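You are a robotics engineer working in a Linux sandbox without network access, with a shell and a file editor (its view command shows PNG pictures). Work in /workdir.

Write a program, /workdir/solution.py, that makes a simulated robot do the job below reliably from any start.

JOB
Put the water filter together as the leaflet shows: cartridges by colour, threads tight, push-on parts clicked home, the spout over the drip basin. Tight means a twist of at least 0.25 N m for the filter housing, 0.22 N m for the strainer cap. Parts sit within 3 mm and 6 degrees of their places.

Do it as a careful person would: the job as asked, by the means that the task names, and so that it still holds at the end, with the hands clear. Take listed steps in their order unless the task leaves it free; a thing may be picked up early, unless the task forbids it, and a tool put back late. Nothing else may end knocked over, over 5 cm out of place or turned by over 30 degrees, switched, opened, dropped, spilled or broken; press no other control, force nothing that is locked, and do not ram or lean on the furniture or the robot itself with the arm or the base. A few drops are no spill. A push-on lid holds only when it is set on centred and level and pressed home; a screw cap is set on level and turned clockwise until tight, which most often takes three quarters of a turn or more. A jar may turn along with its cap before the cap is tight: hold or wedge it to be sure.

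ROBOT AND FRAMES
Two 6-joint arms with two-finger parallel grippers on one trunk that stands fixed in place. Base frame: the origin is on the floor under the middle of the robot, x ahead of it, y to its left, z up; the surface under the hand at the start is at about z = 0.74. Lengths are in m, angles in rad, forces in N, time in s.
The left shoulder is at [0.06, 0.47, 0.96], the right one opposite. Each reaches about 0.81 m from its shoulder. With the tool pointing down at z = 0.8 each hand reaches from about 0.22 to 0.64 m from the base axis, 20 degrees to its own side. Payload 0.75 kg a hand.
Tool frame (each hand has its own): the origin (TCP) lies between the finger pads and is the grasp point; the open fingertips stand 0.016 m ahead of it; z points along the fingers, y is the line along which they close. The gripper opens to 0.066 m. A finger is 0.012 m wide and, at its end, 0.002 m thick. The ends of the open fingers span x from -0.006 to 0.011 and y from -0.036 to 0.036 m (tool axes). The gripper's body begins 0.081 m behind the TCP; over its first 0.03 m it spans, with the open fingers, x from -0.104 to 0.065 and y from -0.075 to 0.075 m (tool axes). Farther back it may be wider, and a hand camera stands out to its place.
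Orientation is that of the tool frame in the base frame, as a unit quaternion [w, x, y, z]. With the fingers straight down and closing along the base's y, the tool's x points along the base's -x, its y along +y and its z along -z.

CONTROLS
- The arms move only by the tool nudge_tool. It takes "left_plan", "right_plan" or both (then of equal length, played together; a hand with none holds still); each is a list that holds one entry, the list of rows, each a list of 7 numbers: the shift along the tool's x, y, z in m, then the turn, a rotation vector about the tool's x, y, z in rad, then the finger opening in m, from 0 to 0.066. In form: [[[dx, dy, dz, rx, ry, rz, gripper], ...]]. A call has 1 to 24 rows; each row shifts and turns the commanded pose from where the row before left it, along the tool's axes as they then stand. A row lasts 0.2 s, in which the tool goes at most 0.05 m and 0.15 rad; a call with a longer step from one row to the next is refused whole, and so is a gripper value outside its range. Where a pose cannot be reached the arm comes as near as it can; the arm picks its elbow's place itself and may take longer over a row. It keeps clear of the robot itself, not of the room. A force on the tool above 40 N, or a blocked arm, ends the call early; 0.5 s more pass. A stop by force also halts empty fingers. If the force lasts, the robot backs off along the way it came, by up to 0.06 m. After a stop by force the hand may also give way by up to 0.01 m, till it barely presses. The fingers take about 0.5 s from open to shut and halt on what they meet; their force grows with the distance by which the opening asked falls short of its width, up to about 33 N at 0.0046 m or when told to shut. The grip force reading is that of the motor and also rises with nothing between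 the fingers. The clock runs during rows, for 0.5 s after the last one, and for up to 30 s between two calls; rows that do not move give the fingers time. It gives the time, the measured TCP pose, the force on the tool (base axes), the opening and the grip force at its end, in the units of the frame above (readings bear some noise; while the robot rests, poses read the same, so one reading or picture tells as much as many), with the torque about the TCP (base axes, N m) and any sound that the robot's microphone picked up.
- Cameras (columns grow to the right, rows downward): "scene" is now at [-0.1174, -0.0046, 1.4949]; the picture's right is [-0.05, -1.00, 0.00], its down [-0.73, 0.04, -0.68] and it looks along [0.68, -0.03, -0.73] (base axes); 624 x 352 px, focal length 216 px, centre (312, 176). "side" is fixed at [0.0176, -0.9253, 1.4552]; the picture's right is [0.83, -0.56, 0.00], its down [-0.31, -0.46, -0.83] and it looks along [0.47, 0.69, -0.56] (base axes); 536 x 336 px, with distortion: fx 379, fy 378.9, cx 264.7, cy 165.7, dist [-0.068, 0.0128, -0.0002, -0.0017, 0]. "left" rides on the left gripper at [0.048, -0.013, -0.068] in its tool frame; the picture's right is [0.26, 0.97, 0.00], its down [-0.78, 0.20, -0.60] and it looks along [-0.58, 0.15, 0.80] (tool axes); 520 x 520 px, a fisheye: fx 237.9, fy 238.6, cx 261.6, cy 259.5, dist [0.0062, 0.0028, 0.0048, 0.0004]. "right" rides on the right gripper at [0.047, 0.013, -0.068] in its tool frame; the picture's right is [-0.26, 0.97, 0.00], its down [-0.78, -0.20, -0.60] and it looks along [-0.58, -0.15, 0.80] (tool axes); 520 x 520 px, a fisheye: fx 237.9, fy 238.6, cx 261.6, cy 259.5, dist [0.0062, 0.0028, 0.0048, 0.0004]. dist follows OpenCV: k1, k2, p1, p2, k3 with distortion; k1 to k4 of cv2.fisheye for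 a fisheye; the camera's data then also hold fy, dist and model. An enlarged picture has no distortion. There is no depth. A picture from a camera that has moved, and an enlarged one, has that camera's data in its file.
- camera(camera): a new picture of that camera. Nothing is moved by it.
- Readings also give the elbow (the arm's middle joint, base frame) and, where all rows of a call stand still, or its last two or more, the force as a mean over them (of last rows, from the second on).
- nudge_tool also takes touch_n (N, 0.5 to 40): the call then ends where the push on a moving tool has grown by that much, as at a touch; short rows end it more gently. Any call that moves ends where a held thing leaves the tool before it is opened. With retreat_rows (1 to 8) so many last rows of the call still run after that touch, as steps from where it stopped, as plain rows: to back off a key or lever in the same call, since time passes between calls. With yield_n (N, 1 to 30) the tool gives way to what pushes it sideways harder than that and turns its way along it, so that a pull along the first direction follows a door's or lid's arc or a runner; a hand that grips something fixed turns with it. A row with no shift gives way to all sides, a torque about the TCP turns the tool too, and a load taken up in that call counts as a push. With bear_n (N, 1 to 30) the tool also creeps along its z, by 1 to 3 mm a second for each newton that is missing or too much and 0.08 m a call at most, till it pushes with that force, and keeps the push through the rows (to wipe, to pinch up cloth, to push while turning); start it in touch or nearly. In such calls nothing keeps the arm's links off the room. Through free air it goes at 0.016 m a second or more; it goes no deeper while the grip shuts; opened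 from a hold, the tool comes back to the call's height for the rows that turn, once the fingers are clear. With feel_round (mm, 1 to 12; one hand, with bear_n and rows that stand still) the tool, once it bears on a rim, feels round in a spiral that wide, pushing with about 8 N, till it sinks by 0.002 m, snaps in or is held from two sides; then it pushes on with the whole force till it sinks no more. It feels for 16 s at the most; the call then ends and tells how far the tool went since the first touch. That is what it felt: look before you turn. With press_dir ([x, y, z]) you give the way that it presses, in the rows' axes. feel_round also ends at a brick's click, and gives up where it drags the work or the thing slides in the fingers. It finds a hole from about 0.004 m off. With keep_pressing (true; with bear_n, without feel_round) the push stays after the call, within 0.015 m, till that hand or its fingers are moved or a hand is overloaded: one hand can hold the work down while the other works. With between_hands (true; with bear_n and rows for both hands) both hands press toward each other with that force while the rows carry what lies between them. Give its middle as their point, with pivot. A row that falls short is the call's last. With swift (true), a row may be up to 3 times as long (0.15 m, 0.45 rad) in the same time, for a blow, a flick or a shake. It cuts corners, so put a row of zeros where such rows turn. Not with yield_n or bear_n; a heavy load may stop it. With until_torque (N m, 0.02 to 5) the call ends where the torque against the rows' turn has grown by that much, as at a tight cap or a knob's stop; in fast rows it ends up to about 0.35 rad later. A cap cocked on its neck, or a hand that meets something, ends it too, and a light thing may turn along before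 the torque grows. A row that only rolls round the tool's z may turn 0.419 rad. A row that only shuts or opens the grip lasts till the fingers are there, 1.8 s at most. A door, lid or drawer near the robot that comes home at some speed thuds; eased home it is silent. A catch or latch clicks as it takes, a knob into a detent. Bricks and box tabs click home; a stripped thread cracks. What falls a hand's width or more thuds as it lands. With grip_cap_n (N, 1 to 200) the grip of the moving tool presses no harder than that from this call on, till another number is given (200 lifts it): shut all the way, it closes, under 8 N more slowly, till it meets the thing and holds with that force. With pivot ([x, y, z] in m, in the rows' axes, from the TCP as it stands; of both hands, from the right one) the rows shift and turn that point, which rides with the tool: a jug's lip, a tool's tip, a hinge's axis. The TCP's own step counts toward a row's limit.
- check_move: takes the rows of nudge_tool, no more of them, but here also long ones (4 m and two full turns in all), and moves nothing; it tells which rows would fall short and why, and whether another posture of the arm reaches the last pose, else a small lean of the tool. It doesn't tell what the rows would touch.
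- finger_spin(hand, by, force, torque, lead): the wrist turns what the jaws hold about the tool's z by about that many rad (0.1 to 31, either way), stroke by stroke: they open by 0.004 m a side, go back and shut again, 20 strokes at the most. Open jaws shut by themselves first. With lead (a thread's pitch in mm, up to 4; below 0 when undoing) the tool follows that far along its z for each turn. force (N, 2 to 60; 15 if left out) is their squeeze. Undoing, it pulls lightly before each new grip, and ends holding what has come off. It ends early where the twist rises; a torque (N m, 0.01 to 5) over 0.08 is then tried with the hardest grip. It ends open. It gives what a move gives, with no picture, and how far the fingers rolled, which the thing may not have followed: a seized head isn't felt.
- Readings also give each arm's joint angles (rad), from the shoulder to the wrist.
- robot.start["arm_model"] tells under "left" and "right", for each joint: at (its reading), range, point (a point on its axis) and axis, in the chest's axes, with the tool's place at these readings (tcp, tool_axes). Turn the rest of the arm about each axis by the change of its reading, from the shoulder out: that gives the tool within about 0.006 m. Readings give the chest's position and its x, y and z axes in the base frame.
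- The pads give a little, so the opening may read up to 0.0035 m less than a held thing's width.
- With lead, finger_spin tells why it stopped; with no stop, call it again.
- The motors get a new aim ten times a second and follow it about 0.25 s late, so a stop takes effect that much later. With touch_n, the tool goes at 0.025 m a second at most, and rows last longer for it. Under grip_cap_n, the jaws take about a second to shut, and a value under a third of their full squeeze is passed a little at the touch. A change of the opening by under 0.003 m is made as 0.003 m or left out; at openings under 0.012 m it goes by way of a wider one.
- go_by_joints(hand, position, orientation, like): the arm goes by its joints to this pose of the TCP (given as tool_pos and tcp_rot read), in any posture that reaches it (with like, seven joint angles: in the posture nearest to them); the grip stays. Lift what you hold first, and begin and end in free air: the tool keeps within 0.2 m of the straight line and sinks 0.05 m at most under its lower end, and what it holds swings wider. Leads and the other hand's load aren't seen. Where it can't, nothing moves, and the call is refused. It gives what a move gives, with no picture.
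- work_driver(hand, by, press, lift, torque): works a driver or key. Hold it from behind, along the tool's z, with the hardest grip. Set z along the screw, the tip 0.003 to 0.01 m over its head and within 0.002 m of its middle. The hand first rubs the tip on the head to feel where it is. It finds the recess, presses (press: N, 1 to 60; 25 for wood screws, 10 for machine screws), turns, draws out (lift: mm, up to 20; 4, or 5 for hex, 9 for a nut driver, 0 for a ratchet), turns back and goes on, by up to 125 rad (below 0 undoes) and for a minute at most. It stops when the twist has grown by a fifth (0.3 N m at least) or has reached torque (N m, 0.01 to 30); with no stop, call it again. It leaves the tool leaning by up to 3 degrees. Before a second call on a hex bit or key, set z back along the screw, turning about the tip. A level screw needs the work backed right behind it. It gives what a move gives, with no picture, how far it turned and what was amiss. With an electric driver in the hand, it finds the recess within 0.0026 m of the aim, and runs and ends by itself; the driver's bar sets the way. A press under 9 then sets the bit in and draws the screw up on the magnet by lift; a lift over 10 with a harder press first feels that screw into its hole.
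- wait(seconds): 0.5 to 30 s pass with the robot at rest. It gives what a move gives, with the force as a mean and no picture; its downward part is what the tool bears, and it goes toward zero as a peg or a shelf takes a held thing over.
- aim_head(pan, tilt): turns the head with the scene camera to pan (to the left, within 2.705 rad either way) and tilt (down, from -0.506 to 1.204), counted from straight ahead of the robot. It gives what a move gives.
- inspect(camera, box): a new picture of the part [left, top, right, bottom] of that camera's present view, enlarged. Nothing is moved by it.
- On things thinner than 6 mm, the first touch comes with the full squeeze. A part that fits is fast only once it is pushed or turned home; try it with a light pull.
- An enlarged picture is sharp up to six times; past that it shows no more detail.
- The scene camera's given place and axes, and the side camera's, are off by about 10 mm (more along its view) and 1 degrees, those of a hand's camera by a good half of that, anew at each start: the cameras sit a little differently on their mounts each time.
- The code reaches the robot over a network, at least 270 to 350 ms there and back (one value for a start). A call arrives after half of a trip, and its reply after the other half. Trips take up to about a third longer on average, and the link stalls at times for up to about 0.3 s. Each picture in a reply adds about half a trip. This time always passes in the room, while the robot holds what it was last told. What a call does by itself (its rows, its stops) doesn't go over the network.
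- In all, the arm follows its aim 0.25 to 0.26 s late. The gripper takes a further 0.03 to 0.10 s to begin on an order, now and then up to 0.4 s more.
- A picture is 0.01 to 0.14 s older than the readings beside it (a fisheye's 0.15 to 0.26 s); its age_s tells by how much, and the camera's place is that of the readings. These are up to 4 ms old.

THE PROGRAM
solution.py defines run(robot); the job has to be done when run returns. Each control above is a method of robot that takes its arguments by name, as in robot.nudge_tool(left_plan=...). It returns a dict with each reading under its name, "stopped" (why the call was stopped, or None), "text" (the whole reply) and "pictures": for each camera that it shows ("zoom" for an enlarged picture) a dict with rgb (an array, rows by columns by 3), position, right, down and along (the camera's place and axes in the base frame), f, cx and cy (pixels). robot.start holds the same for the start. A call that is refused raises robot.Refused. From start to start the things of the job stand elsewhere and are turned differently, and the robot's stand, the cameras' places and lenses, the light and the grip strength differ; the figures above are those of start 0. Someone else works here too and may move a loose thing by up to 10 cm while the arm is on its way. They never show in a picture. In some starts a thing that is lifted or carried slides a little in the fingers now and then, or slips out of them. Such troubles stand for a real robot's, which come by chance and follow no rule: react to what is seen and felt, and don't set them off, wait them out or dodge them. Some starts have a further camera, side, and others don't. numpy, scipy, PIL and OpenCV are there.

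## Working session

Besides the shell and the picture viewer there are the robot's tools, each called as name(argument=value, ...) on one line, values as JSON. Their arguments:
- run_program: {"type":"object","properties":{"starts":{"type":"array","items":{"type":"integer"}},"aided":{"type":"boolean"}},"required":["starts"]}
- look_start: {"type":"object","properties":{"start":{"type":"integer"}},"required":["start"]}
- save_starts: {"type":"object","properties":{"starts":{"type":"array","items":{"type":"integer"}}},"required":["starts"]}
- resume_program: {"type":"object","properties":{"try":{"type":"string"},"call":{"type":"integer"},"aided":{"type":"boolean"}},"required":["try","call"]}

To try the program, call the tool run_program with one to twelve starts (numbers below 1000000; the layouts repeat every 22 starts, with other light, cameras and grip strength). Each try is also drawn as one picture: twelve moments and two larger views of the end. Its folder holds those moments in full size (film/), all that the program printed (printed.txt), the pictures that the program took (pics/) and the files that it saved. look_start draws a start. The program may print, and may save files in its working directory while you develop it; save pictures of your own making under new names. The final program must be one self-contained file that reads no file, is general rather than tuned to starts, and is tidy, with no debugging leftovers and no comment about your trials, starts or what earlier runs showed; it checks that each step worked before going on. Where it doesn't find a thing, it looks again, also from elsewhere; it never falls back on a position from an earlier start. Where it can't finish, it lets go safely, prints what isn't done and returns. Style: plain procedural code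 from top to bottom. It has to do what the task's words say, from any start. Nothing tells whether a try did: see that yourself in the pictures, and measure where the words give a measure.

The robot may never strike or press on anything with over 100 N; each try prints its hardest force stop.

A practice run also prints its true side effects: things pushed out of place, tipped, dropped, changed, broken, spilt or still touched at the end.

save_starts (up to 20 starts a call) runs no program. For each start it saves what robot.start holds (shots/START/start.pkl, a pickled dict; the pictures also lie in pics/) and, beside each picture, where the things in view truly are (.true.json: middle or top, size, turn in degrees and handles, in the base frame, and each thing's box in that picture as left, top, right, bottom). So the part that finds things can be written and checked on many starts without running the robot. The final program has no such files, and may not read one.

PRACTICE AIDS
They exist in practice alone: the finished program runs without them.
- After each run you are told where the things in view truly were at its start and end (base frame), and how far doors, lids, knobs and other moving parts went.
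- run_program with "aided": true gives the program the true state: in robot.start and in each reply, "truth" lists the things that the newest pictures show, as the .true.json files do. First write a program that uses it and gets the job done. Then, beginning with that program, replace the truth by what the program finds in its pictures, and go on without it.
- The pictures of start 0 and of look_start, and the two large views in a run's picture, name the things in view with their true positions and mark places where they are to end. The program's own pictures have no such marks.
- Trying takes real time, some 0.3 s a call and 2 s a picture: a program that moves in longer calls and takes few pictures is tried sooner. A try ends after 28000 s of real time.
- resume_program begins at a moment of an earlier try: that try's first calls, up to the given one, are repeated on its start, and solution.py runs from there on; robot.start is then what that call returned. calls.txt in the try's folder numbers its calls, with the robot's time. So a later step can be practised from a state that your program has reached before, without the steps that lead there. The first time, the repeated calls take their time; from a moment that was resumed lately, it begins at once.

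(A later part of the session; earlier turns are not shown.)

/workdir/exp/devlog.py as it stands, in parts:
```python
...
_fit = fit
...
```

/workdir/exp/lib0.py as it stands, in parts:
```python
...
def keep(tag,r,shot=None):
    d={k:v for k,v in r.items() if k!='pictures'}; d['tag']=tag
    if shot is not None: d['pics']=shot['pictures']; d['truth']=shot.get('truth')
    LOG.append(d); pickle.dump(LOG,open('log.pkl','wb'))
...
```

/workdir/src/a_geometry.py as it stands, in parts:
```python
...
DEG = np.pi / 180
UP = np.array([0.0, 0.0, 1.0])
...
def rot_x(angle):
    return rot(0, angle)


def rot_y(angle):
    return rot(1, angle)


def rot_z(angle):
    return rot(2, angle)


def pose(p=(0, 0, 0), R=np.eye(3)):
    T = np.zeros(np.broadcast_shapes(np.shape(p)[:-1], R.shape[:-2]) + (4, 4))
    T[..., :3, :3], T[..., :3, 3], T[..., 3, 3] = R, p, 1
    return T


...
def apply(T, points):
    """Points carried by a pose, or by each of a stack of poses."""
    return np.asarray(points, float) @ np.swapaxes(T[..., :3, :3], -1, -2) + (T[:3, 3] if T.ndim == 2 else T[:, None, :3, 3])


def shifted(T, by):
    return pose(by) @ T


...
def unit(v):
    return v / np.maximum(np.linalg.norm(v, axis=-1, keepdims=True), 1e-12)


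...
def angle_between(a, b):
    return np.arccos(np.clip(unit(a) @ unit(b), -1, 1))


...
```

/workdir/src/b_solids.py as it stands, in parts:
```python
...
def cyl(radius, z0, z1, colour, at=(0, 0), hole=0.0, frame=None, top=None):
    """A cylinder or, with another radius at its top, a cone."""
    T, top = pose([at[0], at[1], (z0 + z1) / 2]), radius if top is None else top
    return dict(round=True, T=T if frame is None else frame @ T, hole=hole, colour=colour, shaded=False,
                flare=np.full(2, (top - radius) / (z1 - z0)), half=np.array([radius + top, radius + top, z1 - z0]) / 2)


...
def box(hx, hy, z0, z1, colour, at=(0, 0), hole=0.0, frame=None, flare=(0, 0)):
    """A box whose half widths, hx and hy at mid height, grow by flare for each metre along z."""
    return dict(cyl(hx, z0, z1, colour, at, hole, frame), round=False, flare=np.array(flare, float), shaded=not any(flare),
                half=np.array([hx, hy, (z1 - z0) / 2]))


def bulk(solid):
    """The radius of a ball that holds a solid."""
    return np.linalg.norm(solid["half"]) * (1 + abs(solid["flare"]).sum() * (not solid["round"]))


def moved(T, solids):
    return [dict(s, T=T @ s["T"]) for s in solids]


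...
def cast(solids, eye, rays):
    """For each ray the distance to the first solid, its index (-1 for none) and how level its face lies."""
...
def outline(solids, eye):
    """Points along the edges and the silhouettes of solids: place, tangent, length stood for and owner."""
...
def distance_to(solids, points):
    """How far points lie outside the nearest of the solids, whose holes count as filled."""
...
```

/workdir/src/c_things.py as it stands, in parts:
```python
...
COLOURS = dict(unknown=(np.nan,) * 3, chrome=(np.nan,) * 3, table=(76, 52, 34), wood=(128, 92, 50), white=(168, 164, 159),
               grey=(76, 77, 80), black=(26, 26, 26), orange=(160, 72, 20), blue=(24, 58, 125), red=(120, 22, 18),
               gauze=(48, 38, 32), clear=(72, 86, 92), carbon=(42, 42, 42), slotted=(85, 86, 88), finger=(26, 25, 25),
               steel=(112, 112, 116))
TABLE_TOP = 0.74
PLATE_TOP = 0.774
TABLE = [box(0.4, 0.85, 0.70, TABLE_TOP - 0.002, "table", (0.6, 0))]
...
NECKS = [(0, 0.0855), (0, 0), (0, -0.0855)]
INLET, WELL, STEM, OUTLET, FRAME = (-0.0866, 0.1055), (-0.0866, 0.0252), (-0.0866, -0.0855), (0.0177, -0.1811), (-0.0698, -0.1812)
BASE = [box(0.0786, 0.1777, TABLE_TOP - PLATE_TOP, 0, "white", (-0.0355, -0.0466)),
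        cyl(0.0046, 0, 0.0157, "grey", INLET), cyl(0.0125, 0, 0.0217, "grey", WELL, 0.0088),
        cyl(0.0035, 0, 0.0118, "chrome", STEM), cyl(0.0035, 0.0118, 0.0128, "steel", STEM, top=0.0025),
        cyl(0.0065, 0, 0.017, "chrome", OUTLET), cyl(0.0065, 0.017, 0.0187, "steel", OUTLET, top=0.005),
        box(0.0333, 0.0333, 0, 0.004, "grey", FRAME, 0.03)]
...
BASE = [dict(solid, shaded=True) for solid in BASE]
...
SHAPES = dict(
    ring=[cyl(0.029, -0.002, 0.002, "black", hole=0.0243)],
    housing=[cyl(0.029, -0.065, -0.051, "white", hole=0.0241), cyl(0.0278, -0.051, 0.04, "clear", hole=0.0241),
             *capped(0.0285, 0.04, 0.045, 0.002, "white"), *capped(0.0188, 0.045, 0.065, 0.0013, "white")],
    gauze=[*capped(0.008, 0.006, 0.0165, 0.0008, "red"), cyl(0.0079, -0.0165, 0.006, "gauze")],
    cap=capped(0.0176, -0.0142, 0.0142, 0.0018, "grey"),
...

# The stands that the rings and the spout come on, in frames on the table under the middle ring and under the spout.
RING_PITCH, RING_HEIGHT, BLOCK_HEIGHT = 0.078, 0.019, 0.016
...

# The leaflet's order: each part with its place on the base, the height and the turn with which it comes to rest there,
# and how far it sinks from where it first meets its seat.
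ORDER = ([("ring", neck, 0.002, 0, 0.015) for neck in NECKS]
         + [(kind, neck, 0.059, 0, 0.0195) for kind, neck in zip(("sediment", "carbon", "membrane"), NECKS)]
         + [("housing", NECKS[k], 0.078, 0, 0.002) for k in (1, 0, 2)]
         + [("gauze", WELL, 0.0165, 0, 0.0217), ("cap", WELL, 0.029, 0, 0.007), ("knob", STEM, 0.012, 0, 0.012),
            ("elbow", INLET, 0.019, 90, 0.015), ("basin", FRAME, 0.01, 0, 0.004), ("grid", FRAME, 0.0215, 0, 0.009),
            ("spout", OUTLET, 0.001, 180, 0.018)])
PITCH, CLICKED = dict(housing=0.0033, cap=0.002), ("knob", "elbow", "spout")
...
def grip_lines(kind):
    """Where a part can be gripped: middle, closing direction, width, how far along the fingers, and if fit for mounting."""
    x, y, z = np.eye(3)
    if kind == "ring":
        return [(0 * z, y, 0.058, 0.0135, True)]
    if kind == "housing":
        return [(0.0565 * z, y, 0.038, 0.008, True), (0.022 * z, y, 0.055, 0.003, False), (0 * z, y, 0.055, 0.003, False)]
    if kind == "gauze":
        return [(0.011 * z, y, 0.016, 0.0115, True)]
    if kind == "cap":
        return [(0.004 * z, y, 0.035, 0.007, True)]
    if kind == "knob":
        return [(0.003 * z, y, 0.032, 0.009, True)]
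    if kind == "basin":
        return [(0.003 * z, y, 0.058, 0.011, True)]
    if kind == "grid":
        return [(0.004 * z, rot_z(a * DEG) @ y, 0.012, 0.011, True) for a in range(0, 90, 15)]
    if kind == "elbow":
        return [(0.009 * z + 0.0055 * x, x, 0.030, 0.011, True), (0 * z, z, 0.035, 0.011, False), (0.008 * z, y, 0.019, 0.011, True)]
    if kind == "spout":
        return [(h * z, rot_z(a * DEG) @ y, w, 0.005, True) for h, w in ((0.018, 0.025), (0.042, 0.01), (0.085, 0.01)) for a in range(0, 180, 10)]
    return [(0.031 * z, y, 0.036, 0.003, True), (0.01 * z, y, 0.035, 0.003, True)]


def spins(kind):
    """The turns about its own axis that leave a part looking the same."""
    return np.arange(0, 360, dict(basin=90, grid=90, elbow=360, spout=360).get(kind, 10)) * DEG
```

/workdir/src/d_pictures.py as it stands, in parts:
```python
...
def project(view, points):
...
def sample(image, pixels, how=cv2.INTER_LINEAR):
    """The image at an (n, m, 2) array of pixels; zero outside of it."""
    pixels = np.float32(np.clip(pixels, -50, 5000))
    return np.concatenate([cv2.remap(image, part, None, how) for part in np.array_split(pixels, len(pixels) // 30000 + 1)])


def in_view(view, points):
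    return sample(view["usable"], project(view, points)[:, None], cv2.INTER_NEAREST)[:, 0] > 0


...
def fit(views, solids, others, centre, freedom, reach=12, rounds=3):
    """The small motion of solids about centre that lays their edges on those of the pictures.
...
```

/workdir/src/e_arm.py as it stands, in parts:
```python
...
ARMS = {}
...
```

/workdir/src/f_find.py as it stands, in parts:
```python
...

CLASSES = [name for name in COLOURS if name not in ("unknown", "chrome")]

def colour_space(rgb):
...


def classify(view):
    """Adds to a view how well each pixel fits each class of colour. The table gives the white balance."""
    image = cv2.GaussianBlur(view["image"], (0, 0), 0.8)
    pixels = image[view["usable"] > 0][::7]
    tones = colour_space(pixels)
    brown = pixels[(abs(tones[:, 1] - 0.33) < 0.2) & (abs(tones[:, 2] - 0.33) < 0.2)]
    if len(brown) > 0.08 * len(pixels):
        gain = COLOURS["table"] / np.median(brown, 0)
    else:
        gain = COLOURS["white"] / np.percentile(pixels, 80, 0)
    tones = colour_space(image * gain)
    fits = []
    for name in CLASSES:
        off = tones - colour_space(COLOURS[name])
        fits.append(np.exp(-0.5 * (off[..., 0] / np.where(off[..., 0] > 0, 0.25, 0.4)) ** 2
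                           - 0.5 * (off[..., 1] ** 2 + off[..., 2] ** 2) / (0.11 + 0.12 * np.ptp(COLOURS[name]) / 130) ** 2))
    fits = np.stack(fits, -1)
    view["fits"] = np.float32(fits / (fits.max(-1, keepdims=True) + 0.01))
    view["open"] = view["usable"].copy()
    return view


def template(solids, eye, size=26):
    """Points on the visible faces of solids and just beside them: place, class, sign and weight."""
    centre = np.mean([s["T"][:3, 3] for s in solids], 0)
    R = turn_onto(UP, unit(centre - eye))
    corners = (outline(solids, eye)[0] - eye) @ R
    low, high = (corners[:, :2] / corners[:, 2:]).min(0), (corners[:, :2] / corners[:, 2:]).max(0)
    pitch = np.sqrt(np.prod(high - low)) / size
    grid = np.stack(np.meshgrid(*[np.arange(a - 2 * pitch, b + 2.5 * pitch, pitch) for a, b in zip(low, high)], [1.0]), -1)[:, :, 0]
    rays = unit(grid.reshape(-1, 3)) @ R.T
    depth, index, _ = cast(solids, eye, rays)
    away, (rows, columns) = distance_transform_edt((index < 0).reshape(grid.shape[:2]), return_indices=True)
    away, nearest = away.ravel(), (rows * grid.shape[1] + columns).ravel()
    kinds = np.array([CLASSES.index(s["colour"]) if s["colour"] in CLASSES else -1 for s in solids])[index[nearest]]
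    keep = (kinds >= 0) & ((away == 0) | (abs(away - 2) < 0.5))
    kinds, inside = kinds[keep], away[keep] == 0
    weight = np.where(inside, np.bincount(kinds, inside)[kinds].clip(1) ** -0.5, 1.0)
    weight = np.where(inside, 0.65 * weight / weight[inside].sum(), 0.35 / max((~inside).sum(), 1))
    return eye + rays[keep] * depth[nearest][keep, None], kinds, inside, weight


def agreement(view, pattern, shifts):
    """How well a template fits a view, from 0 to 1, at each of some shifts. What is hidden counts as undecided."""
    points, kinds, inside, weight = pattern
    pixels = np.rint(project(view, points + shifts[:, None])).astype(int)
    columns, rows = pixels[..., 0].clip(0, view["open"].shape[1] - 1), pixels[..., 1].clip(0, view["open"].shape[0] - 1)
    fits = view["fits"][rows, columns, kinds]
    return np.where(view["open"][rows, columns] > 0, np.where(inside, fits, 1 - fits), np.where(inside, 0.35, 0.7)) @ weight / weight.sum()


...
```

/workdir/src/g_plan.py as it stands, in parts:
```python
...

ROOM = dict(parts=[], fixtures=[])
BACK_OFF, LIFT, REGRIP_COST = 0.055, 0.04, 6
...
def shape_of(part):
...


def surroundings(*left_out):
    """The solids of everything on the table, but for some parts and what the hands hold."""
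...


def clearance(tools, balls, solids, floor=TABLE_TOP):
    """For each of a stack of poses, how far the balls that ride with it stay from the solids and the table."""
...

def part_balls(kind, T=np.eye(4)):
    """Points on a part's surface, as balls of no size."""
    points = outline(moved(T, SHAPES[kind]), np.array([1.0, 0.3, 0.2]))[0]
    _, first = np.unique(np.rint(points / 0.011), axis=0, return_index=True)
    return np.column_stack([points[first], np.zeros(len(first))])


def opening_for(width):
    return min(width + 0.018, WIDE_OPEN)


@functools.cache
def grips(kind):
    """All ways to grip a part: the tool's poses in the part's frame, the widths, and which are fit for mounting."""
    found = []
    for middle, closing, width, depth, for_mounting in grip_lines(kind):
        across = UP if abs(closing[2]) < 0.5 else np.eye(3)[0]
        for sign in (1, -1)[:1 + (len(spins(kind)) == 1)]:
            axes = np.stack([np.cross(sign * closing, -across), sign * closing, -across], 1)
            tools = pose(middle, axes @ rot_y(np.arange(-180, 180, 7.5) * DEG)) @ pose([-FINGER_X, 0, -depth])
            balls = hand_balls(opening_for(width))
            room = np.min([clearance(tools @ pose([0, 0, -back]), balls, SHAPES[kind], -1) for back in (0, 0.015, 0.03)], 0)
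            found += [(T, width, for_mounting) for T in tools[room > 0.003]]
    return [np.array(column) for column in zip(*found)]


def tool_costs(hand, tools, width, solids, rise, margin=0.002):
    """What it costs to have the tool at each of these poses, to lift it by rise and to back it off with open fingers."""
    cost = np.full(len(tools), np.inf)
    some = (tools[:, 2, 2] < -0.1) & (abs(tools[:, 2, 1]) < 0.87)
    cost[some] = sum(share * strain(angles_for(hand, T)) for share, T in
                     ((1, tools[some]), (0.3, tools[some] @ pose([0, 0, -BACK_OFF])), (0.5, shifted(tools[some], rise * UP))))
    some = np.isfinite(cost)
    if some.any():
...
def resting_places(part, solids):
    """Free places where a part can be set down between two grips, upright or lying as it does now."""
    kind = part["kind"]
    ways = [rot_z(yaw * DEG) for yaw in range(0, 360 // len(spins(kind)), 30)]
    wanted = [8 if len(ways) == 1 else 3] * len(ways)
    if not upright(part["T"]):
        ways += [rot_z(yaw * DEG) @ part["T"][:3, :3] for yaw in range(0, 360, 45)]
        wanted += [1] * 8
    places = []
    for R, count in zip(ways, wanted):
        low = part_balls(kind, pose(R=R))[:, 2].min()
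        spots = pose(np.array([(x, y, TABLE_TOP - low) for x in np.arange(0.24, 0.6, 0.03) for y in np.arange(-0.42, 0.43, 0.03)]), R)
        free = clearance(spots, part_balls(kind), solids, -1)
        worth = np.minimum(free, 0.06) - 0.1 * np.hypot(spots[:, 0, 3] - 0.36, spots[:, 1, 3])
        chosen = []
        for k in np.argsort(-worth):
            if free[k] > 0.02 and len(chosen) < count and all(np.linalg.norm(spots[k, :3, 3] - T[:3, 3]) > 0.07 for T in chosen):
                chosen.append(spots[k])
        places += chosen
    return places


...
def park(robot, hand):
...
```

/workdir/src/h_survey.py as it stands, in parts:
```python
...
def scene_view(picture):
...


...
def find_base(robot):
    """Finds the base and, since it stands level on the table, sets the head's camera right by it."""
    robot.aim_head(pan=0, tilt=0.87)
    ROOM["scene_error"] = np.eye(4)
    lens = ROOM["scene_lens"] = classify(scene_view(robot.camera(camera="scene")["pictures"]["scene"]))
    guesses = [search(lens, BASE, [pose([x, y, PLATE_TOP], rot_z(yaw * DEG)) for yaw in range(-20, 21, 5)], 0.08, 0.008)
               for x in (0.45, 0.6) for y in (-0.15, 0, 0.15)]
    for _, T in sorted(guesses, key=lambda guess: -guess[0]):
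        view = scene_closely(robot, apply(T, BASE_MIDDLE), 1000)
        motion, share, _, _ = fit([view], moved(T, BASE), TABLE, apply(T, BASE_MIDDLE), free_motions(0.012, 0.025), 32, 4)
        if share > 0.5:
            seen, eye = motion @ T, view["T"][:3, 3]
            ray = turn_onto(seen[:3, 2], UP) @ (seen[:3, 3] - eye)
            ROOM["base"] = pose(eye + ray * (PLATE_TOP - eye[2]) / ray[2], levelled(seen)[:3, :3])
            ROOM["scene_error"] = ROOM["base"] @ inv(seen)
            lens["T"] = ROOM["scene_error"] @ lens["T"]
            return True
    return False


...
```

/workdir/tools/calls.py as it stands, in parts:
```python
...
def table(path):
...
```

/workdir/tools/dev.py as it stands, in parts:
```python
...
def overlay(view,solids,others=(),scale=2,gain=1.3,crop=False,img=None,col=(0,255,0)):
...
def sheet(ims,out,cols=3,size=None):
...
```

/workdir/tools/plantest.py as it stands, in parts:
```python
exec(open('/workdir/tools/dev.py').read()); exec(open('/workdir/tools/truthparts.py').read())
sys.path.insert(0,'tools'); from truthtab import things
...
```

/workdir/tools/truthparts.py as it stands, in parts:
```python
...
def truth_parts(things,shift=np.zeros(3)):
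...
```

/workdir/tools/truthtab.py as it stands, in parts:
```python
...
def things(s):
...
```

View /workdir/view/a.png

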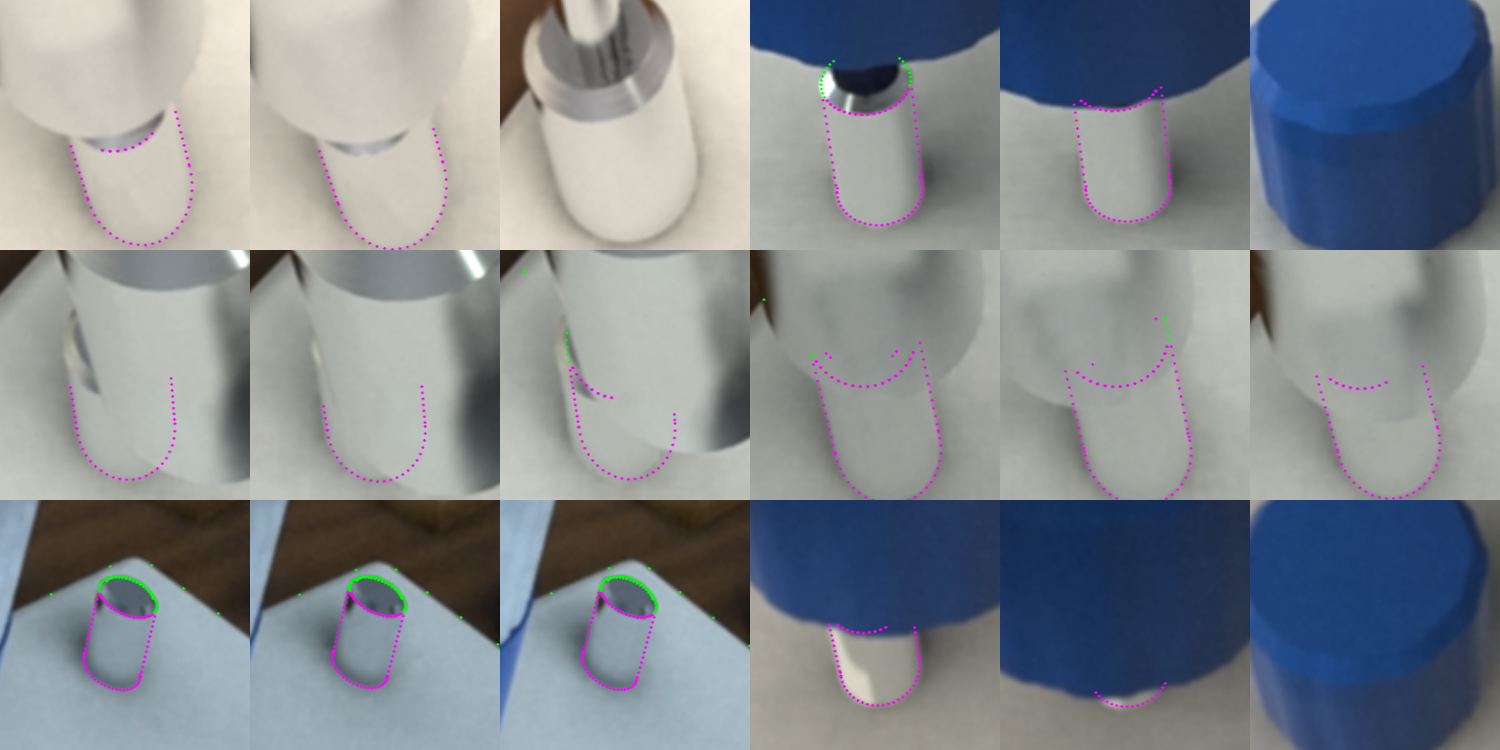

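```bash
cd /workdir; python3 - <<'E'
p='src/c_things.py'; s=open(p).read()
s=s.replace('(-0.0866, -0.0855), (0.0177, -0.1811)','(-0.0867, -0.0855), (0.0179, -0.181)')
s=s.replace('''cyl(0.0035, 0, 0.0118, "chrome", STEM), cyl(0.0035, 0.0118, 0.0128, "steel", STEM, top=0.0025),
        cyl(0.0065, 0, 0.017, "chrome", OUTLET), cyl(0.0065, 0.017, 0.0187, "steel", OUTLET, top=0.005),''','''cyl(0.004, 0, 0.013, "chrome", STEM), cyl(0.004, 0.013, 0.014, "steel", STEM, top=0.003),
        cyl(0.0068, 0, 0.0188, "chrome", OUTLET), cyl(0.0068, 0.0188, 0.02, "steel", OUTLET, top=0.0056),''')
a=s.index('# The stands that'); b=s.index("# The leaflet's order")
s=s[:a]+'''# The leaflet and the stands that the rings and the spout come on, in frames on the table, and where those parts rest on them.
LEAFLET = [box(0.003, 0.213, 0, 0.305, "white", frame=pose(R=rot_y(0.55)))]
BOARD = [box(0.0416, 0.117, 0, 0.005, "wood")] + [box(0.036, 0.006, 0.005, 0.017, "wood", (0, y)) for y in (-0.078, 0, 0.078)]
BLOCK = [box(0.069, 0.036, 0, 0.0146, "wood")]
ON_BOARD = [pose([0, y, 0.019]) for y in (0.078, 0, -0.078)]
ON_BLOCK = [pose(R=rot_z(yaw)) @ pose([-0.0333, 0, 0.0152], rot_y(0.046)) for yaw in (0, np.pi)]

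'''+s[b:]
s=s.replace('("knob", STEM, 0.012, 0, 0.012)','("knob", STEM, 0.012, 0, 0.013)').replace('("spout", OUTLET, 0.001, 180, 0.018)','("spout", OUTLET, 0.001, 180, 0.019)')
s=s.replace('''for h, w in ((0.018, 0.025), (0.042, 0.01), (0.085, 0.01)) for a''','''for h, w in ((0.019, 0.025), (0.042, 0.0106)) for a''')
s+='''

@functools.cache
def surface_points(kind):
    """Points spread over a part's surface."""
    points = outline(SHAPES[kind], np.array([1.0, 0.3, 0.2]))[0]
    return points[np.unique(np.rint(points / 0.011), axis=0, return_index=True)[1]]


def on_table(kind, R):
    """The pose of a part that rests on the table, turned by R, over the origin."""
    return pose((TABLE_TOP - apply(pose(R=R), outline(SHAPES[kind], UP)[0])[:, 2].min()) * UP, R)


@functools.cache
def ways_to_rest(kind, lying):
    """The poses in which a part can stand or lie on the table."""
    tipped = dict(ring=[], basin=[], grid=[], elbow=[rot_x(96 * DEG), rot_x(-96 * DEG)],
                  spout=[rot_x(93 * DEG), rot_x(-93 * DEG)]).get(kind, [rot_y(90 * DEG)])
    yaws = np.arange(0, 360 if lying else 360 // len(spins(kind)), 7.5 if kind == "spout" else 15) * DEG
    return [on_table(kind, rot_z(yaw) @ R) for R in (tipped if lying else [np.eye(3)]) for yaw in yaws]
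'''
open(p,'w').write(s)

p='src/f_find.py'; s=open(p).read()
s=s.replace('''CLASSES = [name for name in COLOURS if name not in ("unknown", "chrome")]''','''CLASSES = [name for name in COLOURS if name != "unknown"]''')
s=s.replace('''    fits = np.stack(fits, -1)
    view["fits"] = np.float32(fits / (fits.max(-1, keepdims=True) + 0.01))
    view["open"] = view["usable"].copy()
    return view''','''    fits = np.nan_to_num(np.stack(fits, -1))
    view["fits"] = fits / (fits.max(-1, keepdims=True) + 0.01)
    view["fits"][..., CLASSES.index("chrome")] = 1 - view["fits"][..., CLASSES.index("table")]
    return view''')
s=s.replace("off = tones - colour_space(COLOURS[name])","off = tones - colour_space(COLOURS[name])")
a=s.index('def agreement')
s=s[:a]+'''def agreement(view, pattern, shifts, hidden=False):
    """How well a template fits a view, from 0 to 1, at each of some shifts. What is hidden counts as undecided."""
    points, kinds, inside, weight = pattern
    pixels = np.rint(project(view, points + shifts[:, None])).astype(int)
    columns, rows = pixels[..., 0].clip(0, view["usable"].shape[1] - 1), pixels[..., 1].clip(0, view["usable"].shape[0] - 1)
    fits = view["fits"][rows, columns, kinds]
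    shown = (view["usable"][rows, columns] > 0) & ~np.asarray(hidden)
    return np.where(shown, np.where(inside, fits, 1 - fits), np.where(inside, 0.5, 0.7)) @ weight / weight.sum()


def colour_match(view, solids, others):
    """How well the colours of solids fit a view, where others don't hide them; and the share that is in sight."""
    eye = view["T"][:3, 3]
    pattern = points, _, inside, _ = template(solids, eye)
    hidden = cast(others, eye, unit(points - eye))[0] < np.linalg.norm(points - eye, axis=1) - 0.012
    return agreement(view, pattern, np.zeros((1, 3)), hidden)[0], np.mean((~hidden & in_view(view, points))[inside])


def grid_of(xs, ys):
    return np.stack(np.meshgrid(xs, ys, [0.0]), -1).reshape(-1, 3)


def search(view, solids, ways, places):
    """Tries solids in each of some poses at each of some places; gives the best fits, as score and pose, the best first."""
    found = []
    cells = np.floor(places[:, :2] / 0.16) @ [1, 100]
    for cell in np.unique(cells):
        middle = places[cells == cell].mean(0)
        shifts = places[cells == cell] - middle
        for T in ways:
            pattern = template(moved(shifted(T, middle), solids), view["T"][:3, 3])
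            few = np.searchsorted(np.cumsum(pattern[3]), (np.arange(24) + 0.5) / 24 * pattern[3].sum())
            likely = shifts[np.argsort(-agreement(view, [column[few] for column in pattern[:3]] + [np.ones(24)], shifts))[:20]]
            scores = agreement(view, pattern, likely)
            found.append((scores.max(), shifted(T, middle + likely[scores.argmax()])))
    return sorted(found, key=lambda option: -option[0])


def verify(view, solids, T, others):
    """Lays solids that are about at T on a view's edges. Returns how convincing that is, from 0 to 1, and their pose."""
    size = max(bulk(solid) for solid in solids)
    spread = np.diag([0.004, 0.004, 0.0015, 0.01, 0.01, 0.12])
    reach = int(np.clip((0.008 + 0.1 * size) * view["f"][0] / np.linalg.norm((T - view["T"])[:3, 3]), 6, 32))
    motion, share, count, _ = fit([view], moved(T, solids), others, T[:3, 3], spread, reach)
    match, in_sight = colour_match(view, moved(motion @ T, solids), others)
    return min(share * min(count / 12, 1) / 0.7, 1) * np.clip(2 * match - 0.8, 0, 1) * min(in_sight / 0.4, 1), motion @ T


def places_to_search(view, solids, others, step):
    """The places on the table, or on the base's plate, at which a view shows something and nothing else stands."""
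    places = grid_of(np.arange(0.22, 0.88, step), np.arange(-0.74, 0.64, step))
    places[distance_to(moved(ROOM["base"], BASE[:1]), places + (PLATE_TOP - 0.001) * UP) < 0, 2] = PLATE_TOP - TABLE_TOP
    points = places + (TABLE_TOP + 0.012) * UP
    busy = cv2.dilate(np.uint8(view["fits"][..., CLASSES.index("table")] < 0.3), np.ones((9, 9), np.uint8))
    shown = (sample(busy, project(view, points)[:, None], cv2.INTER_NEAREST)[:, 0] > 0) | (solids[0]["hole"] > 0.02)
    shown &= in_view(view, points)
    return places[shown][distance_to(others, points[shown]) > 0.005]


def spot(view, solids, ways, others, step=0.004):
    """The most convincing place of solids in a view: how convincing, and the pose."""
    found, tried = [(0.0, None)], []
    for score, T in search(view, solids, ways, places_to_search(view, solids, others, step)):
        if len(tried) == 8 or score < 0.55:
            break
        if sum(np.linalg.norm((T - other)[:3, 3]) < 0.025 for other in tried) < 4:
            tried.append(T)
            found.append(verify(view, solids, T, others))
    return max(found, key=lambda option: option[0])
'''
open(p,'w').write(s)

p='src/g_plan.py'; s=open(p).read()
a=s.index('def part_balls'); b=s.index('def opening_for')
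s=s[:a]+'''def part_balls(kind, T=np.eye(4)):
    """Points on a part's surface, as balls of no size."""
    return np.pad(apply(T, surface_points(kind)), ((0, 0), (0, 1)))


'''+s[b:]
s=s.replace('''        low = part_balls(kind, pose(R=R))[:, 2].min()
        spots = pose(np.array([(x, y, TABLE_TOP - low) for x in np.arange(0.24, 0.6, 0.03) for y in np.arange(-0.42, 0.43, 0.03)]), R)''','''        spots = shifted(on_table(kind, R), grid_of(np.arange(0.24, 0.6, 0.03), np.arange(-0.42, 0.43, 0.03)))''')
open(p,'w').write(s)

p='src/h_survey.py'; s=open(p).read()
s=s.replace('''    guesses = [search(lens, BASE, [pose([x, y, PLATE_TOP], rot_z(yaw * DEG)) for yaw in range(-20, 21, 5)], 0.08, 0.008)
               for x in (0.45, 0.6) for y in (-0.15, 0, 0.15)]
    for _, T in sorted(guesses, key=lambda guess: -guess[0]):''','''    ways = [pose(PLATE_TOP * UP, rot_z(yaw * DEG)) for yaw in range(-20, 21, 5)]
    for _, T in search(lens, BASE, ways, grid_of(np.arange(0.33, 0.79, 0.008), np.arange(-0.31, 0.31, 0.008)))[:6]:''')
s+='''

# ---------------------------------------------------------------- finding the parts

CONVINCING = 0.45
SEARCH_ORDER = ["ring", "spout", "sediment", "membrane", "housing", "carbon", "basin", "grid", "knob", "cap", "elbow", "gauze"]


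def mosaic(tiles):
    """One view made of enlarged pictures from one camera."""
    centre = np.max([tile["c"] for tile in tiles], 0)
    size = np.max([centre - tile["c"] + tile["usable"].shape[::-1] for tile in tiles], 0).astype(int)
    whole = dict(tiles[0], c=centre, image=np.zeros((size[1], size[0], 3), np.float32), usable=np.zeros(size[::-1], np.uint8))
    for tile in tiles:
        shift = np.column_stack([np.eye(2), centre - tile["c"]])
        inside = cv2.warpAffine(tile["usable"], shift, size, flags=cv2.INTER_NEAREST) > 0
        whole["image"][inside], whole["usable"][inside] = cv2.warpAffine(tile["image"], shift, size)[inside], 1
    return whole


def view_table(robot):
    """The whole table, enlarged, as the head's camera sees it with both arms out of the way."""
    for hand in ARMS:
        park(robot, hand)
    lens = ROOM["scene_lens"]
    size = np.array(lens["usable"].shape[::-1]) * lens["f"][0] / 950
    corners = project(lens, [(0.22, 0, TABLE_TOP), (0.56, -0.06, TABLE_TOP), (0.88, 0, TABLE_TOP + 0.1)])
    middle = np.array([corners[1, 0], corners[::2, 1].mean()])
    middles = [middle + 0.98 * size * [column, row] for column in (-1, 0, 1) for row in (-0.5, 0.5)]
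    return classify(mosaic([scene_view(robot.inspect(camera="scene", box=[*(m - size / 2), *(m + size / 2)])["pictures"]["zoom"])
                            for m in middles]))


def find_fixtures(view):
    """Finds the leaflet and the two stands, and with them the places where the rings and the spout may be."""
    ROOM["likely"] = dict(ring=[], spout=[])
    for solids, yaws, step, kind, places in ((LEAFLET, range(-30, 31, 5), 0.01, None, []), (BOARD, range(0, 180, 6), 0.005, "ring", ON_BOARD),
                                             (BLOCK, range(0, 180, 10), 0.005, "spout", ON_BLOCK)):
        load = [solid for T in ON_BOARD for solid in moved(T, SHAPES["ring"]) if kind == "ring"]
        score, T = spot(view, solids + load, [pose(TABLE_TOP * UP, rot_z(yaw * DEG)) for yaw in yaws], TABLE + surroundings(), step)
        if score > 0.3:
            ROOM["fixtures"] += moved(T, solids)
            ROOM["likely"][kind] = [T @ place for place in places]


def find_part(view, part, others):
    """Looks for a part in a view: where it was or is likely to be, then all over. Returns how convincing it is and the pose."""
    kind = part["kind"]
    likely = [T for T in [part["last"], *ROOM["likely"].get(kind, [])]
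              if T is not None and clearance(T[None], part_balls(kind), [s for s in others if s["colour"] != "wood"], -1)[0] > -0.002]
    best = max([(0.0, None)] + [verify(view, SHAPES[kind], T, others) for T in likely], key=lambda option: option[0])
    for lying in (False, True):
        if best[0] < (0.3 if kind == "spout" else 0.7) and (lying or kind != "spout"):
            best = max(best, spot(view, SHAPES[kind], ways_to_rest(kind, lying), others, 0.0025 if kind == "ring" else 0.004),
                       key=lambda option: option[0])
    return best


def find_parts(view, parts):
    """Looks for these parts, the plainest first, and once more for those that the others may have been hiding."""
    for needed in (0.7, CONVINCING):
        for part in sorted(parts, key=lambda part: SEARCH_ORDER.index(part["kind"])):
            if part["T"] is None:
                score, T = find_part(view, part, TABLE + surroundings())
                if score > needed * (0.5 if part["kind"] == "spout" else 1):
                    part.update(T=T, level=True)
'''
open(p,'w').write(s)
E
cat > tools/findtest.py <<'E'
exec(open('/workdir/tools/dev.py').read()); exec(open('/workdir/tools/truthparts.py').read())
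sys.path.insert(0,'tools'); from truthtab import things
import time
_fp=find_part
def find_part(view,part,others):
    r=_fp(view,part,others); part.setdefault('scores',[]).append(round(float(r[0]),2)); return r
_spot=spot
def spot(view,solids,ways,others,step=0.004):
    r=_spot(view,solids,ways,others,step)
    if not ROOM['parts']: print(' fixture %.2f'%r[0],end='')
    return r
for a in sys.argv[1:]:
    s=int(a.split('_')[1]); K=pickle.load(open('runs/%s/keep.pkl'%a.replace('_','_start'),'rb')); t0=time.time()
    up=(PLATE_TOP-K['base'][2,3])*UP
    tiles=[dict(t,T=shifted(t['T'],up),image=np.float32(t['image'])) for t in K['tiles']]
    view=classify(mosaic(tiles) if len(tiles)>1 else tiles[0]); ROOM.update(base=shifted(K['base'],up),parts=[],fixtures=[]); print('==',a,s%22,end='')
    find_fixtures(view); t1=time.time()
    ROOM['parts']=[dict(kind=j[0],T=None,last=None,done=False) for j in ORDER]; find_parts(view,ROOM['parts'])
    print('  %.0fs %.0fs'%(t1-t0,time.time()-t1)); tr=truth_parts(things(s%22)); rows=[]
    for p in ROOM['parts']:
        if p['T'] is None: rows.append((p,None)); continue
        X=min([q['T'] for q in tr if q['kind']==p['kind']],key=lambda X:np.linalg.norm((X-p['T'])[:3,3])); rows.append((p,X))
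    off=np.median([(p['T']-X)[:3,3] for p,X in rows if X is not None],0); line=''
    for p,X in rows:
        if X is None: line+=' %s%s MISSING;'%(p['kind'],p['scores']); continue
        e=np.linalg.norm((p['T']-X)[:3,3]-off); an=angle_between(p['T'][:3,2],X[:3,2])/DEG
        if e>0.008 or an>10 or p['scores'][-1]<0.75: line+=' %s%s %dmm %ddeg;'%(p['kind'],p['scores'],e*1e3,an)
    print(line,flush=True)
    im=overlay(view,ROOM['fixtures']+[x for p in ROOM['parts'] if p['T'] is not None for x in shape_of(p)],TABLE,scale=1)
    cv2.imwrite('view/find_%d.png'%s,cv2.resize(im,None,fx=min(1,1600/im.shape[1]),fy=min(1,1600/im.shape[1]),interpolation=cv2.INTER_AREA)[:,:,::-1])
E
(python3 tools/findtest.py 010_44 010_45 010_46 010_47 > /tmp/a.txt 2>&1 &  python3 tools/findtest.py 010_48 010_50 010_51 010_52 010_53 > /tmp/b.txt 2>&1; wait); cat /tmp/a.txt /tmp/b.txt
```

```text
== 010_44 0 fixture 0.76 fixture 0.49 fixture 0.83  11s 64s
 ring[0.31, 0.31] MISSING; ring[0.31, 0.31] MISSING; ring[0.31, 0.31] MISSING; housing[0.9] 9mm 1deg; gauze[0.51, 0.51] 3mm 0deg; grid[0.86] 11mm 0deg; spout[0.36] 7mm 0deg;
== 010_45 1 fixture 0.70 fixture 0.43 fixture 0.92  12s 70s
 ring[0.35, 0.35] MISSING; ring[0.35, 0.35] MISSING; ring[0.35, 0.35] MISSING; gauze[0.54, 0.54] 2mm 0deg; elbow[0.72] 3mm 0deg; spout[0.35] 10mm 0deg;
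== 010_46 2 fixture 0.71 fixture 0.45 fixture 0.23  9s 95s
 ring[0.28, 0.28] MISSING; ring[0.28, 0.28] MISSING; ring[0.28, 0.28] MISSING; gauze[0.72] 1mm 0deg; knob[1.0] 10mm 0deg; elbow[0.69, 0.63] 279mm 96deg; basin[0.25, 0.12] MISSING; grid[0.83] 16mm 0deg; spout[0.42] 487mm 90deg;
== 010_47 3 fixture 0.79 fixture 0.48 fixture 0.85  9s 68s
 ring[0.4, 0.4] MISSING; ring[0.4, 0.4] MISSING; ring[0.4, 0.4] MISSING; gauze[0.61, 0.61] 1mm 0deg; knob[1.0] 9mm 0deg; elbow[0.77] 8mm 20deg; spout[0.43] 9mm 0deg;
== 010_48 4 fixture 0.82 fixture 0.53 fixture 0.34  12s 108s
 ring[0.34, 0.34] MISSING; ring[0.34, 0.34] MISSING; ring[0.34, 0.34] MISSING; housing[1.0] 1mm 89deg; housing[1.0] 1mm 88deg; gauze[0.64, 0.64] 1mm 0deg; spout[0.32, 0.32] 344mm 95deg;
== 010_50 6 fixture 0.77 fixture 0.50 fixture 0.91  9s 76s
 ring[0.24, 0.24] MISSING; ring[0.24, 0.24] MISSING; ring[0.24, 0.24] MISSING; gauze[0.59, 0.59] 2mm 0deg; elbow[0.54, 0.54] 463mm 83deg; grid[0.68, 0.68] 4mm 0deg; spout[0.54] 6mm 0deg;
== 010_51 7 fixture 0.76 fixture 0.40 fixture 0.36  10s 102s
 ring[0.22, 0.22] MISSING; ring[0.22, 0.22] MISSING; ring[0.22, 0.22] MISSING; housing[0.74] 2mm 0deg; gauze[0.45, 0.45] MISSING; grid[0.74] 4mm 0deg; spout[0.3, 0.22] MISSING;
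== 010_52 8 fixture 0.74 fixture 0.53 fixture 0.85  13s 58s
 ring[0.4, 0.4] MISSING; ring[0.4, 0.4] MISSING; ring[0.4, 0.4] MISSING; carbon[0.72] 4mm 0deg; gauze[0.47, 0.47] 4mm 0deg; knob[1.0] 8mm 0deg; basin[1.0] 10mm 0deg; grid[0.78] 16mm 0deg; spout[0.4] 15mm 0deg;
== 010_53 9 fixture 0.83 fixture 0.58 fixture 0.87  10s 58s
 ring[0.43, 0.43] MISSING; ring[0.43, 0.43] MISSING; ring[0.43, 0.43] MISSING; carbon[0.68, 0.68] 0mm 0deg; gauze[0.49, 0.49] 1mm 0deg; spout[0.4] 6mm 0deg;
```

```bash
cd /workdir; python3 - <<'E'
exec(open('/workdir/tools/dev.py').read())
a=cv2.imread('view/find_46.png')[:,:,::-1]; b=cv2.imread('view/find_51.png')[:,:,::-1]
sheet([a,b],'view/a.png',1)
E
```

```text
(no output)
```

View /workdir/view/a.png

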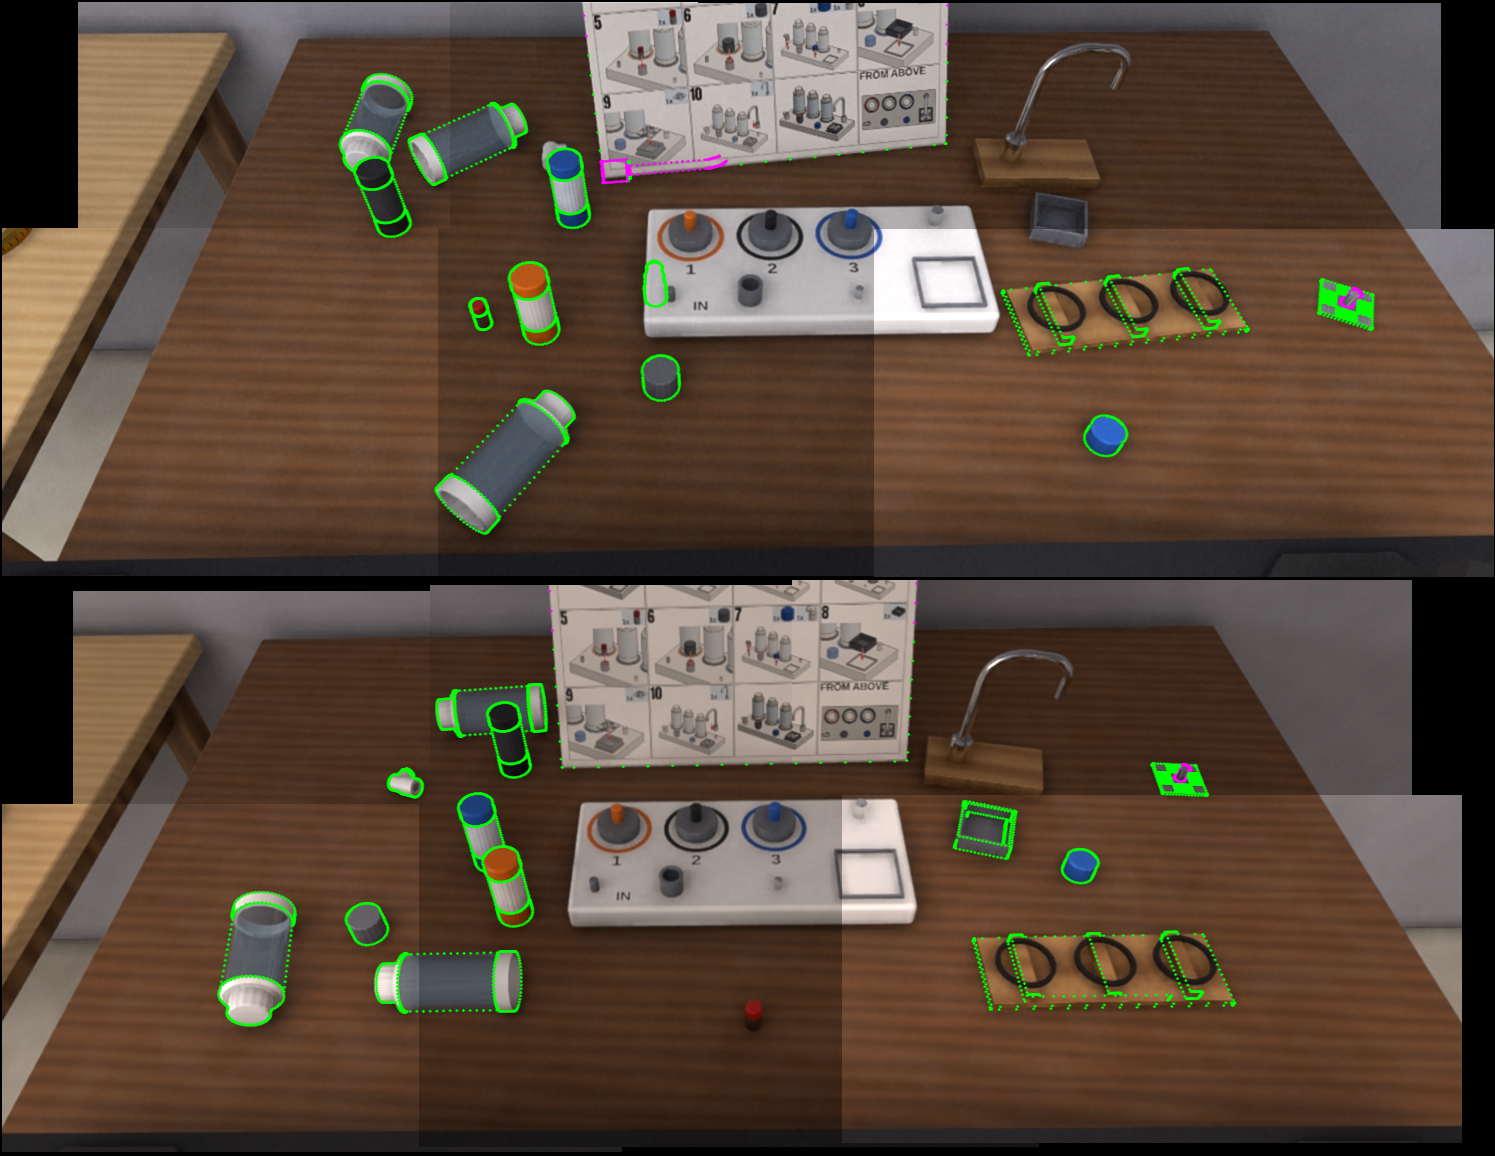

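```bash
cd /workdir; python3 - <<'E'
p='src/f_find.py'; s=open(p).read()
a=s.index('def classify'); b=s.index('    fits = []')
s=s[:a]+'''def balanced(view):
    """A view with its exposure and colour cast set right by the table, or by the white plate where no table shows."""
    pixels = view["image"][view["usable"] > 0][::7]
    tones = colour_space(pixels)
    brown = pixels[(abs(tones[:, 1] - 0.33) < 0.2) & (abs(tones[:, 2] - 0.33) < 0.2)]
    if len(brown) > 0.08 * len(pixels):
        gain = COLOURS["table"] / np.median(brown, 0)
    else:
        gain = COLOURS["white"] / np.percentile(pixels, 80, 0)
    return dict(view, image=np.float32(view["image"] * gain))


def classify(view):
    """Adds to a balanced view how well each pixel fits each class of colour."""
    tones = colour_space(view["image"])
'''+s[b:]
s=s.replace('''    kinds = np.array([CLASSES.index(s["colour"]) if s["colour"] in CLASSES else -1 for s in solids])[index[nearest]]
''','''    kinds = classes_of(solids)[index[nearest]]
''')
s=s.replace('''def template(''','''def classes_of(solids):
    return np.array([CLASSES.index(s["colour"]) if s["colour"] in CLASSES else -1 for s in solids] + [-1])


def template(''')
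a=s.index('def agreement'); b=s.index('def grid_of')
s=s[:a]+'''def class_fits(view, points, kinds):
    """How well a view fits these classes at these points, and whether it shows the points."""
    pixels = np.rint(project(view, points)).astype(int)
    columns, rows = pixels[..., 0].clip(0, view["usable"].shape[1] - 1), pixels[..., 1].clip(0, view["usable"].shape[0] - 1)
    return view["fits"][rows, columns, kinds], view["usable"][rows, columns] > 0


def agreement(view, pattern, shifts):
    """How well a template fits a view, from 0 to 1, at each of some shifts."""
    points, kinds, inside, weight = pattern
    fits, shown = class_fits(view, points + shifts[:, None], kinds)
    return np.where(shown, np.where(inside, fits, 1 - fits), 0.6) @ weight / weight.sum()


def colour_match(view, solids, others):
    """How well the colours of solids fit a view where others leave them in sight, and how much of them only they explain."""
    eye = view["T"][:3, 3]
    points, kinds, inside, weight = template(solids, eye)
    depth, index, _ = cast(others, eye, unit(points - eye))
    fits, shown = class_fits(view, points, kinds)
    shown &= depth > np.linalg.norm(points - eye, axis=1) - 0.012
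    behind = classes_of(others)[index]
    explained = class_fits(view, points, behind)[0] * (behind >= 0)
    match = np.average(np.where(inside, fits, np.maximum(1 - fits, explained)), weights=weight * shown + 1e-9)
    return match, np.average(fits * shown * (1 - explained), weights=weight * inside)


'''+s[b:]
s=s.replace('''    match, in_sight = colour_match(view, moved(motion @ T, solids), others)
    return min(share * min(count / 12, 1) / 0.7, 1) * np.clip(2 * match - 0.8, 0, 1) * min(in_sight / 0.4, 1), motion @ T''','''    match, telling = colour_match(view, moved(motion @ T, solids), others)
    return min(share * min(count / 12, 1) / 0.7, 1) * np.clip(2 * match - 0.8, 0, 1) * min(telling / 0.3, 1), motion @ T''')
open(p,'w').write(s)
p='src/h_survey.py'; s=open(p).read()
s=s.replace('classify(scene_view(robot.camera(camera="scene")["pictures"]["scene"]))','classify(balanced(scene_view(robot.camera(camera="scene")["pictures"]["scene"])))')
s=s.replace('    for tile in tiles:\n        shift','    for tile in map(balanced, tiles):\n        shift')
open(p,'w').write(s)
p='tools/findtest.py'; s=open(p).read()
s=s.replace('''_fp=find_part''','''_fit=fit; _cm=colour_match; _ver=verify; INFO={}
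def fit(*a):
    r=_fit(*a); INFO['fit']=r[1:3]; return r
def colour_match(*a):
    r=INFO['cm']=_cm(*a); return r
def verify(*a):
    r=_ver(*a); INFO[r[0]]='%.2f(s%.2f n%d m%.2f t%.2f)'%(r[0],*INFO['fit'],*INFO['cm']); return r
_fp=find_part''').replace("append(round(float(r[0]),2))","append(round(float(r[0]),2)); part['info']=INFO.get(r[0])").replace("%(p['kind'],p['scores'])","%(p['kind'],p['info'])").replace("%(p['kind'],p['scores'],e*1e3,an)","%(p['kind'],p['info'],e*1e3,an)").replace("' fixture %.2f'%r[0]","' fx %s'%INFO.get(r[0])").replace("e>0.008","e>0.018").replace("<0.75","<0.7")
open(p,'w').write(s)
E
(python3 tools/findtest.py 010_44 010_46  > /tmp/a.txt 2>&1 &  python3 tools/findtest.py 010_48 010_51 > /tmp/b.txt 2>&1; wait); cat /tmp/a.txt /tmp/b.txt
```

```text
== 010_44 0 fx 1.00(s0.93 n49 m0.93 t0.67) fx 0.75(s0.71 n473 m0.77 t0.33) fx 1.00(s0.71 n98 m0.92 t0.39)  10s 87s
 ring0.42(s0.94 n87 m0.61 t0.40) MISSING; ring0.42(s0.94 n87 m0.61 t0.40) MISSING; ring0.42(s0.94 n87 m0.61 t0.40) MISSING; gauze0.52(s0.73 n28 m0.66 t0.47) 3mm 0deg; spout0.42(s0.52 n124 m0.69 t0.48) 7mm 0deg;
== 010_46 2 fx 1.00(s0.73 n45 m0.93 t0.53) fx 0.68(s0.68 n419 m0.75 t0.29) fx 1.00(s0.70 n97 m0.94 t0.49)  10s 63s
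 ring0.44(s0.92 n68 m0.62 t0.42) MISSING; ring0.44(s0.92 n68 m0.62 t0.42) MISSING; ring0.44(s0.92 n68 m0.62 t0.42) MISSING; elbow0.75(s0.56 n19 m0.87 t0.88) 242mm 95deg; spout0.63(s0.60 n124 m0.77 t0.58) 13mm 0deg;
== 010_48 4 fx 0.90(s0.63 n54 m0.94 t0.71) fx 0.77(s0.72 n432 m0.78 t0.34) fx 1.00(s0.77 n88 m0.95 t0.61)  10s 86s
 ring0.42(s0.94 n70 m0.61 t0.40) MISSING; ring0.42(s0.94 n70 m0.61 t0.40) MISSING; ring0.42(s0.94 n70 m0.61 t0.40) MISSING; housing1.00(s0.80 n164 m0.93 t0.89) 2mm 89deg; housing1.00(s0.80 n164 m0.93 t0.89) 2mm 88deg; spout0.44(s0.56 n122 m0.68 t0.59) 5mm 0deg;
== 010_51 7 fx 1.00(s0.91 n51 m0.92 t0.65) fx 0.72(s0.68 n448 m0.77 t0.32) fx 1.00(s0.70 n88 m0.95 t0.53)  11s 70s
 ring0.35(s0.94 n74 m0.58 t0.35) MISSING; ring0.35(s0.94 n74 m0.58 t0.35) MISSING; ring0.35(s0.94 n74 m0.58 t0.35) MISSING; gauze0.49(s0.66 n28 m0.66 t0.47) 2mm 0deg; spout0.59(s0.55 n127 m0.78 t0.59) 4mm 0deg;
```

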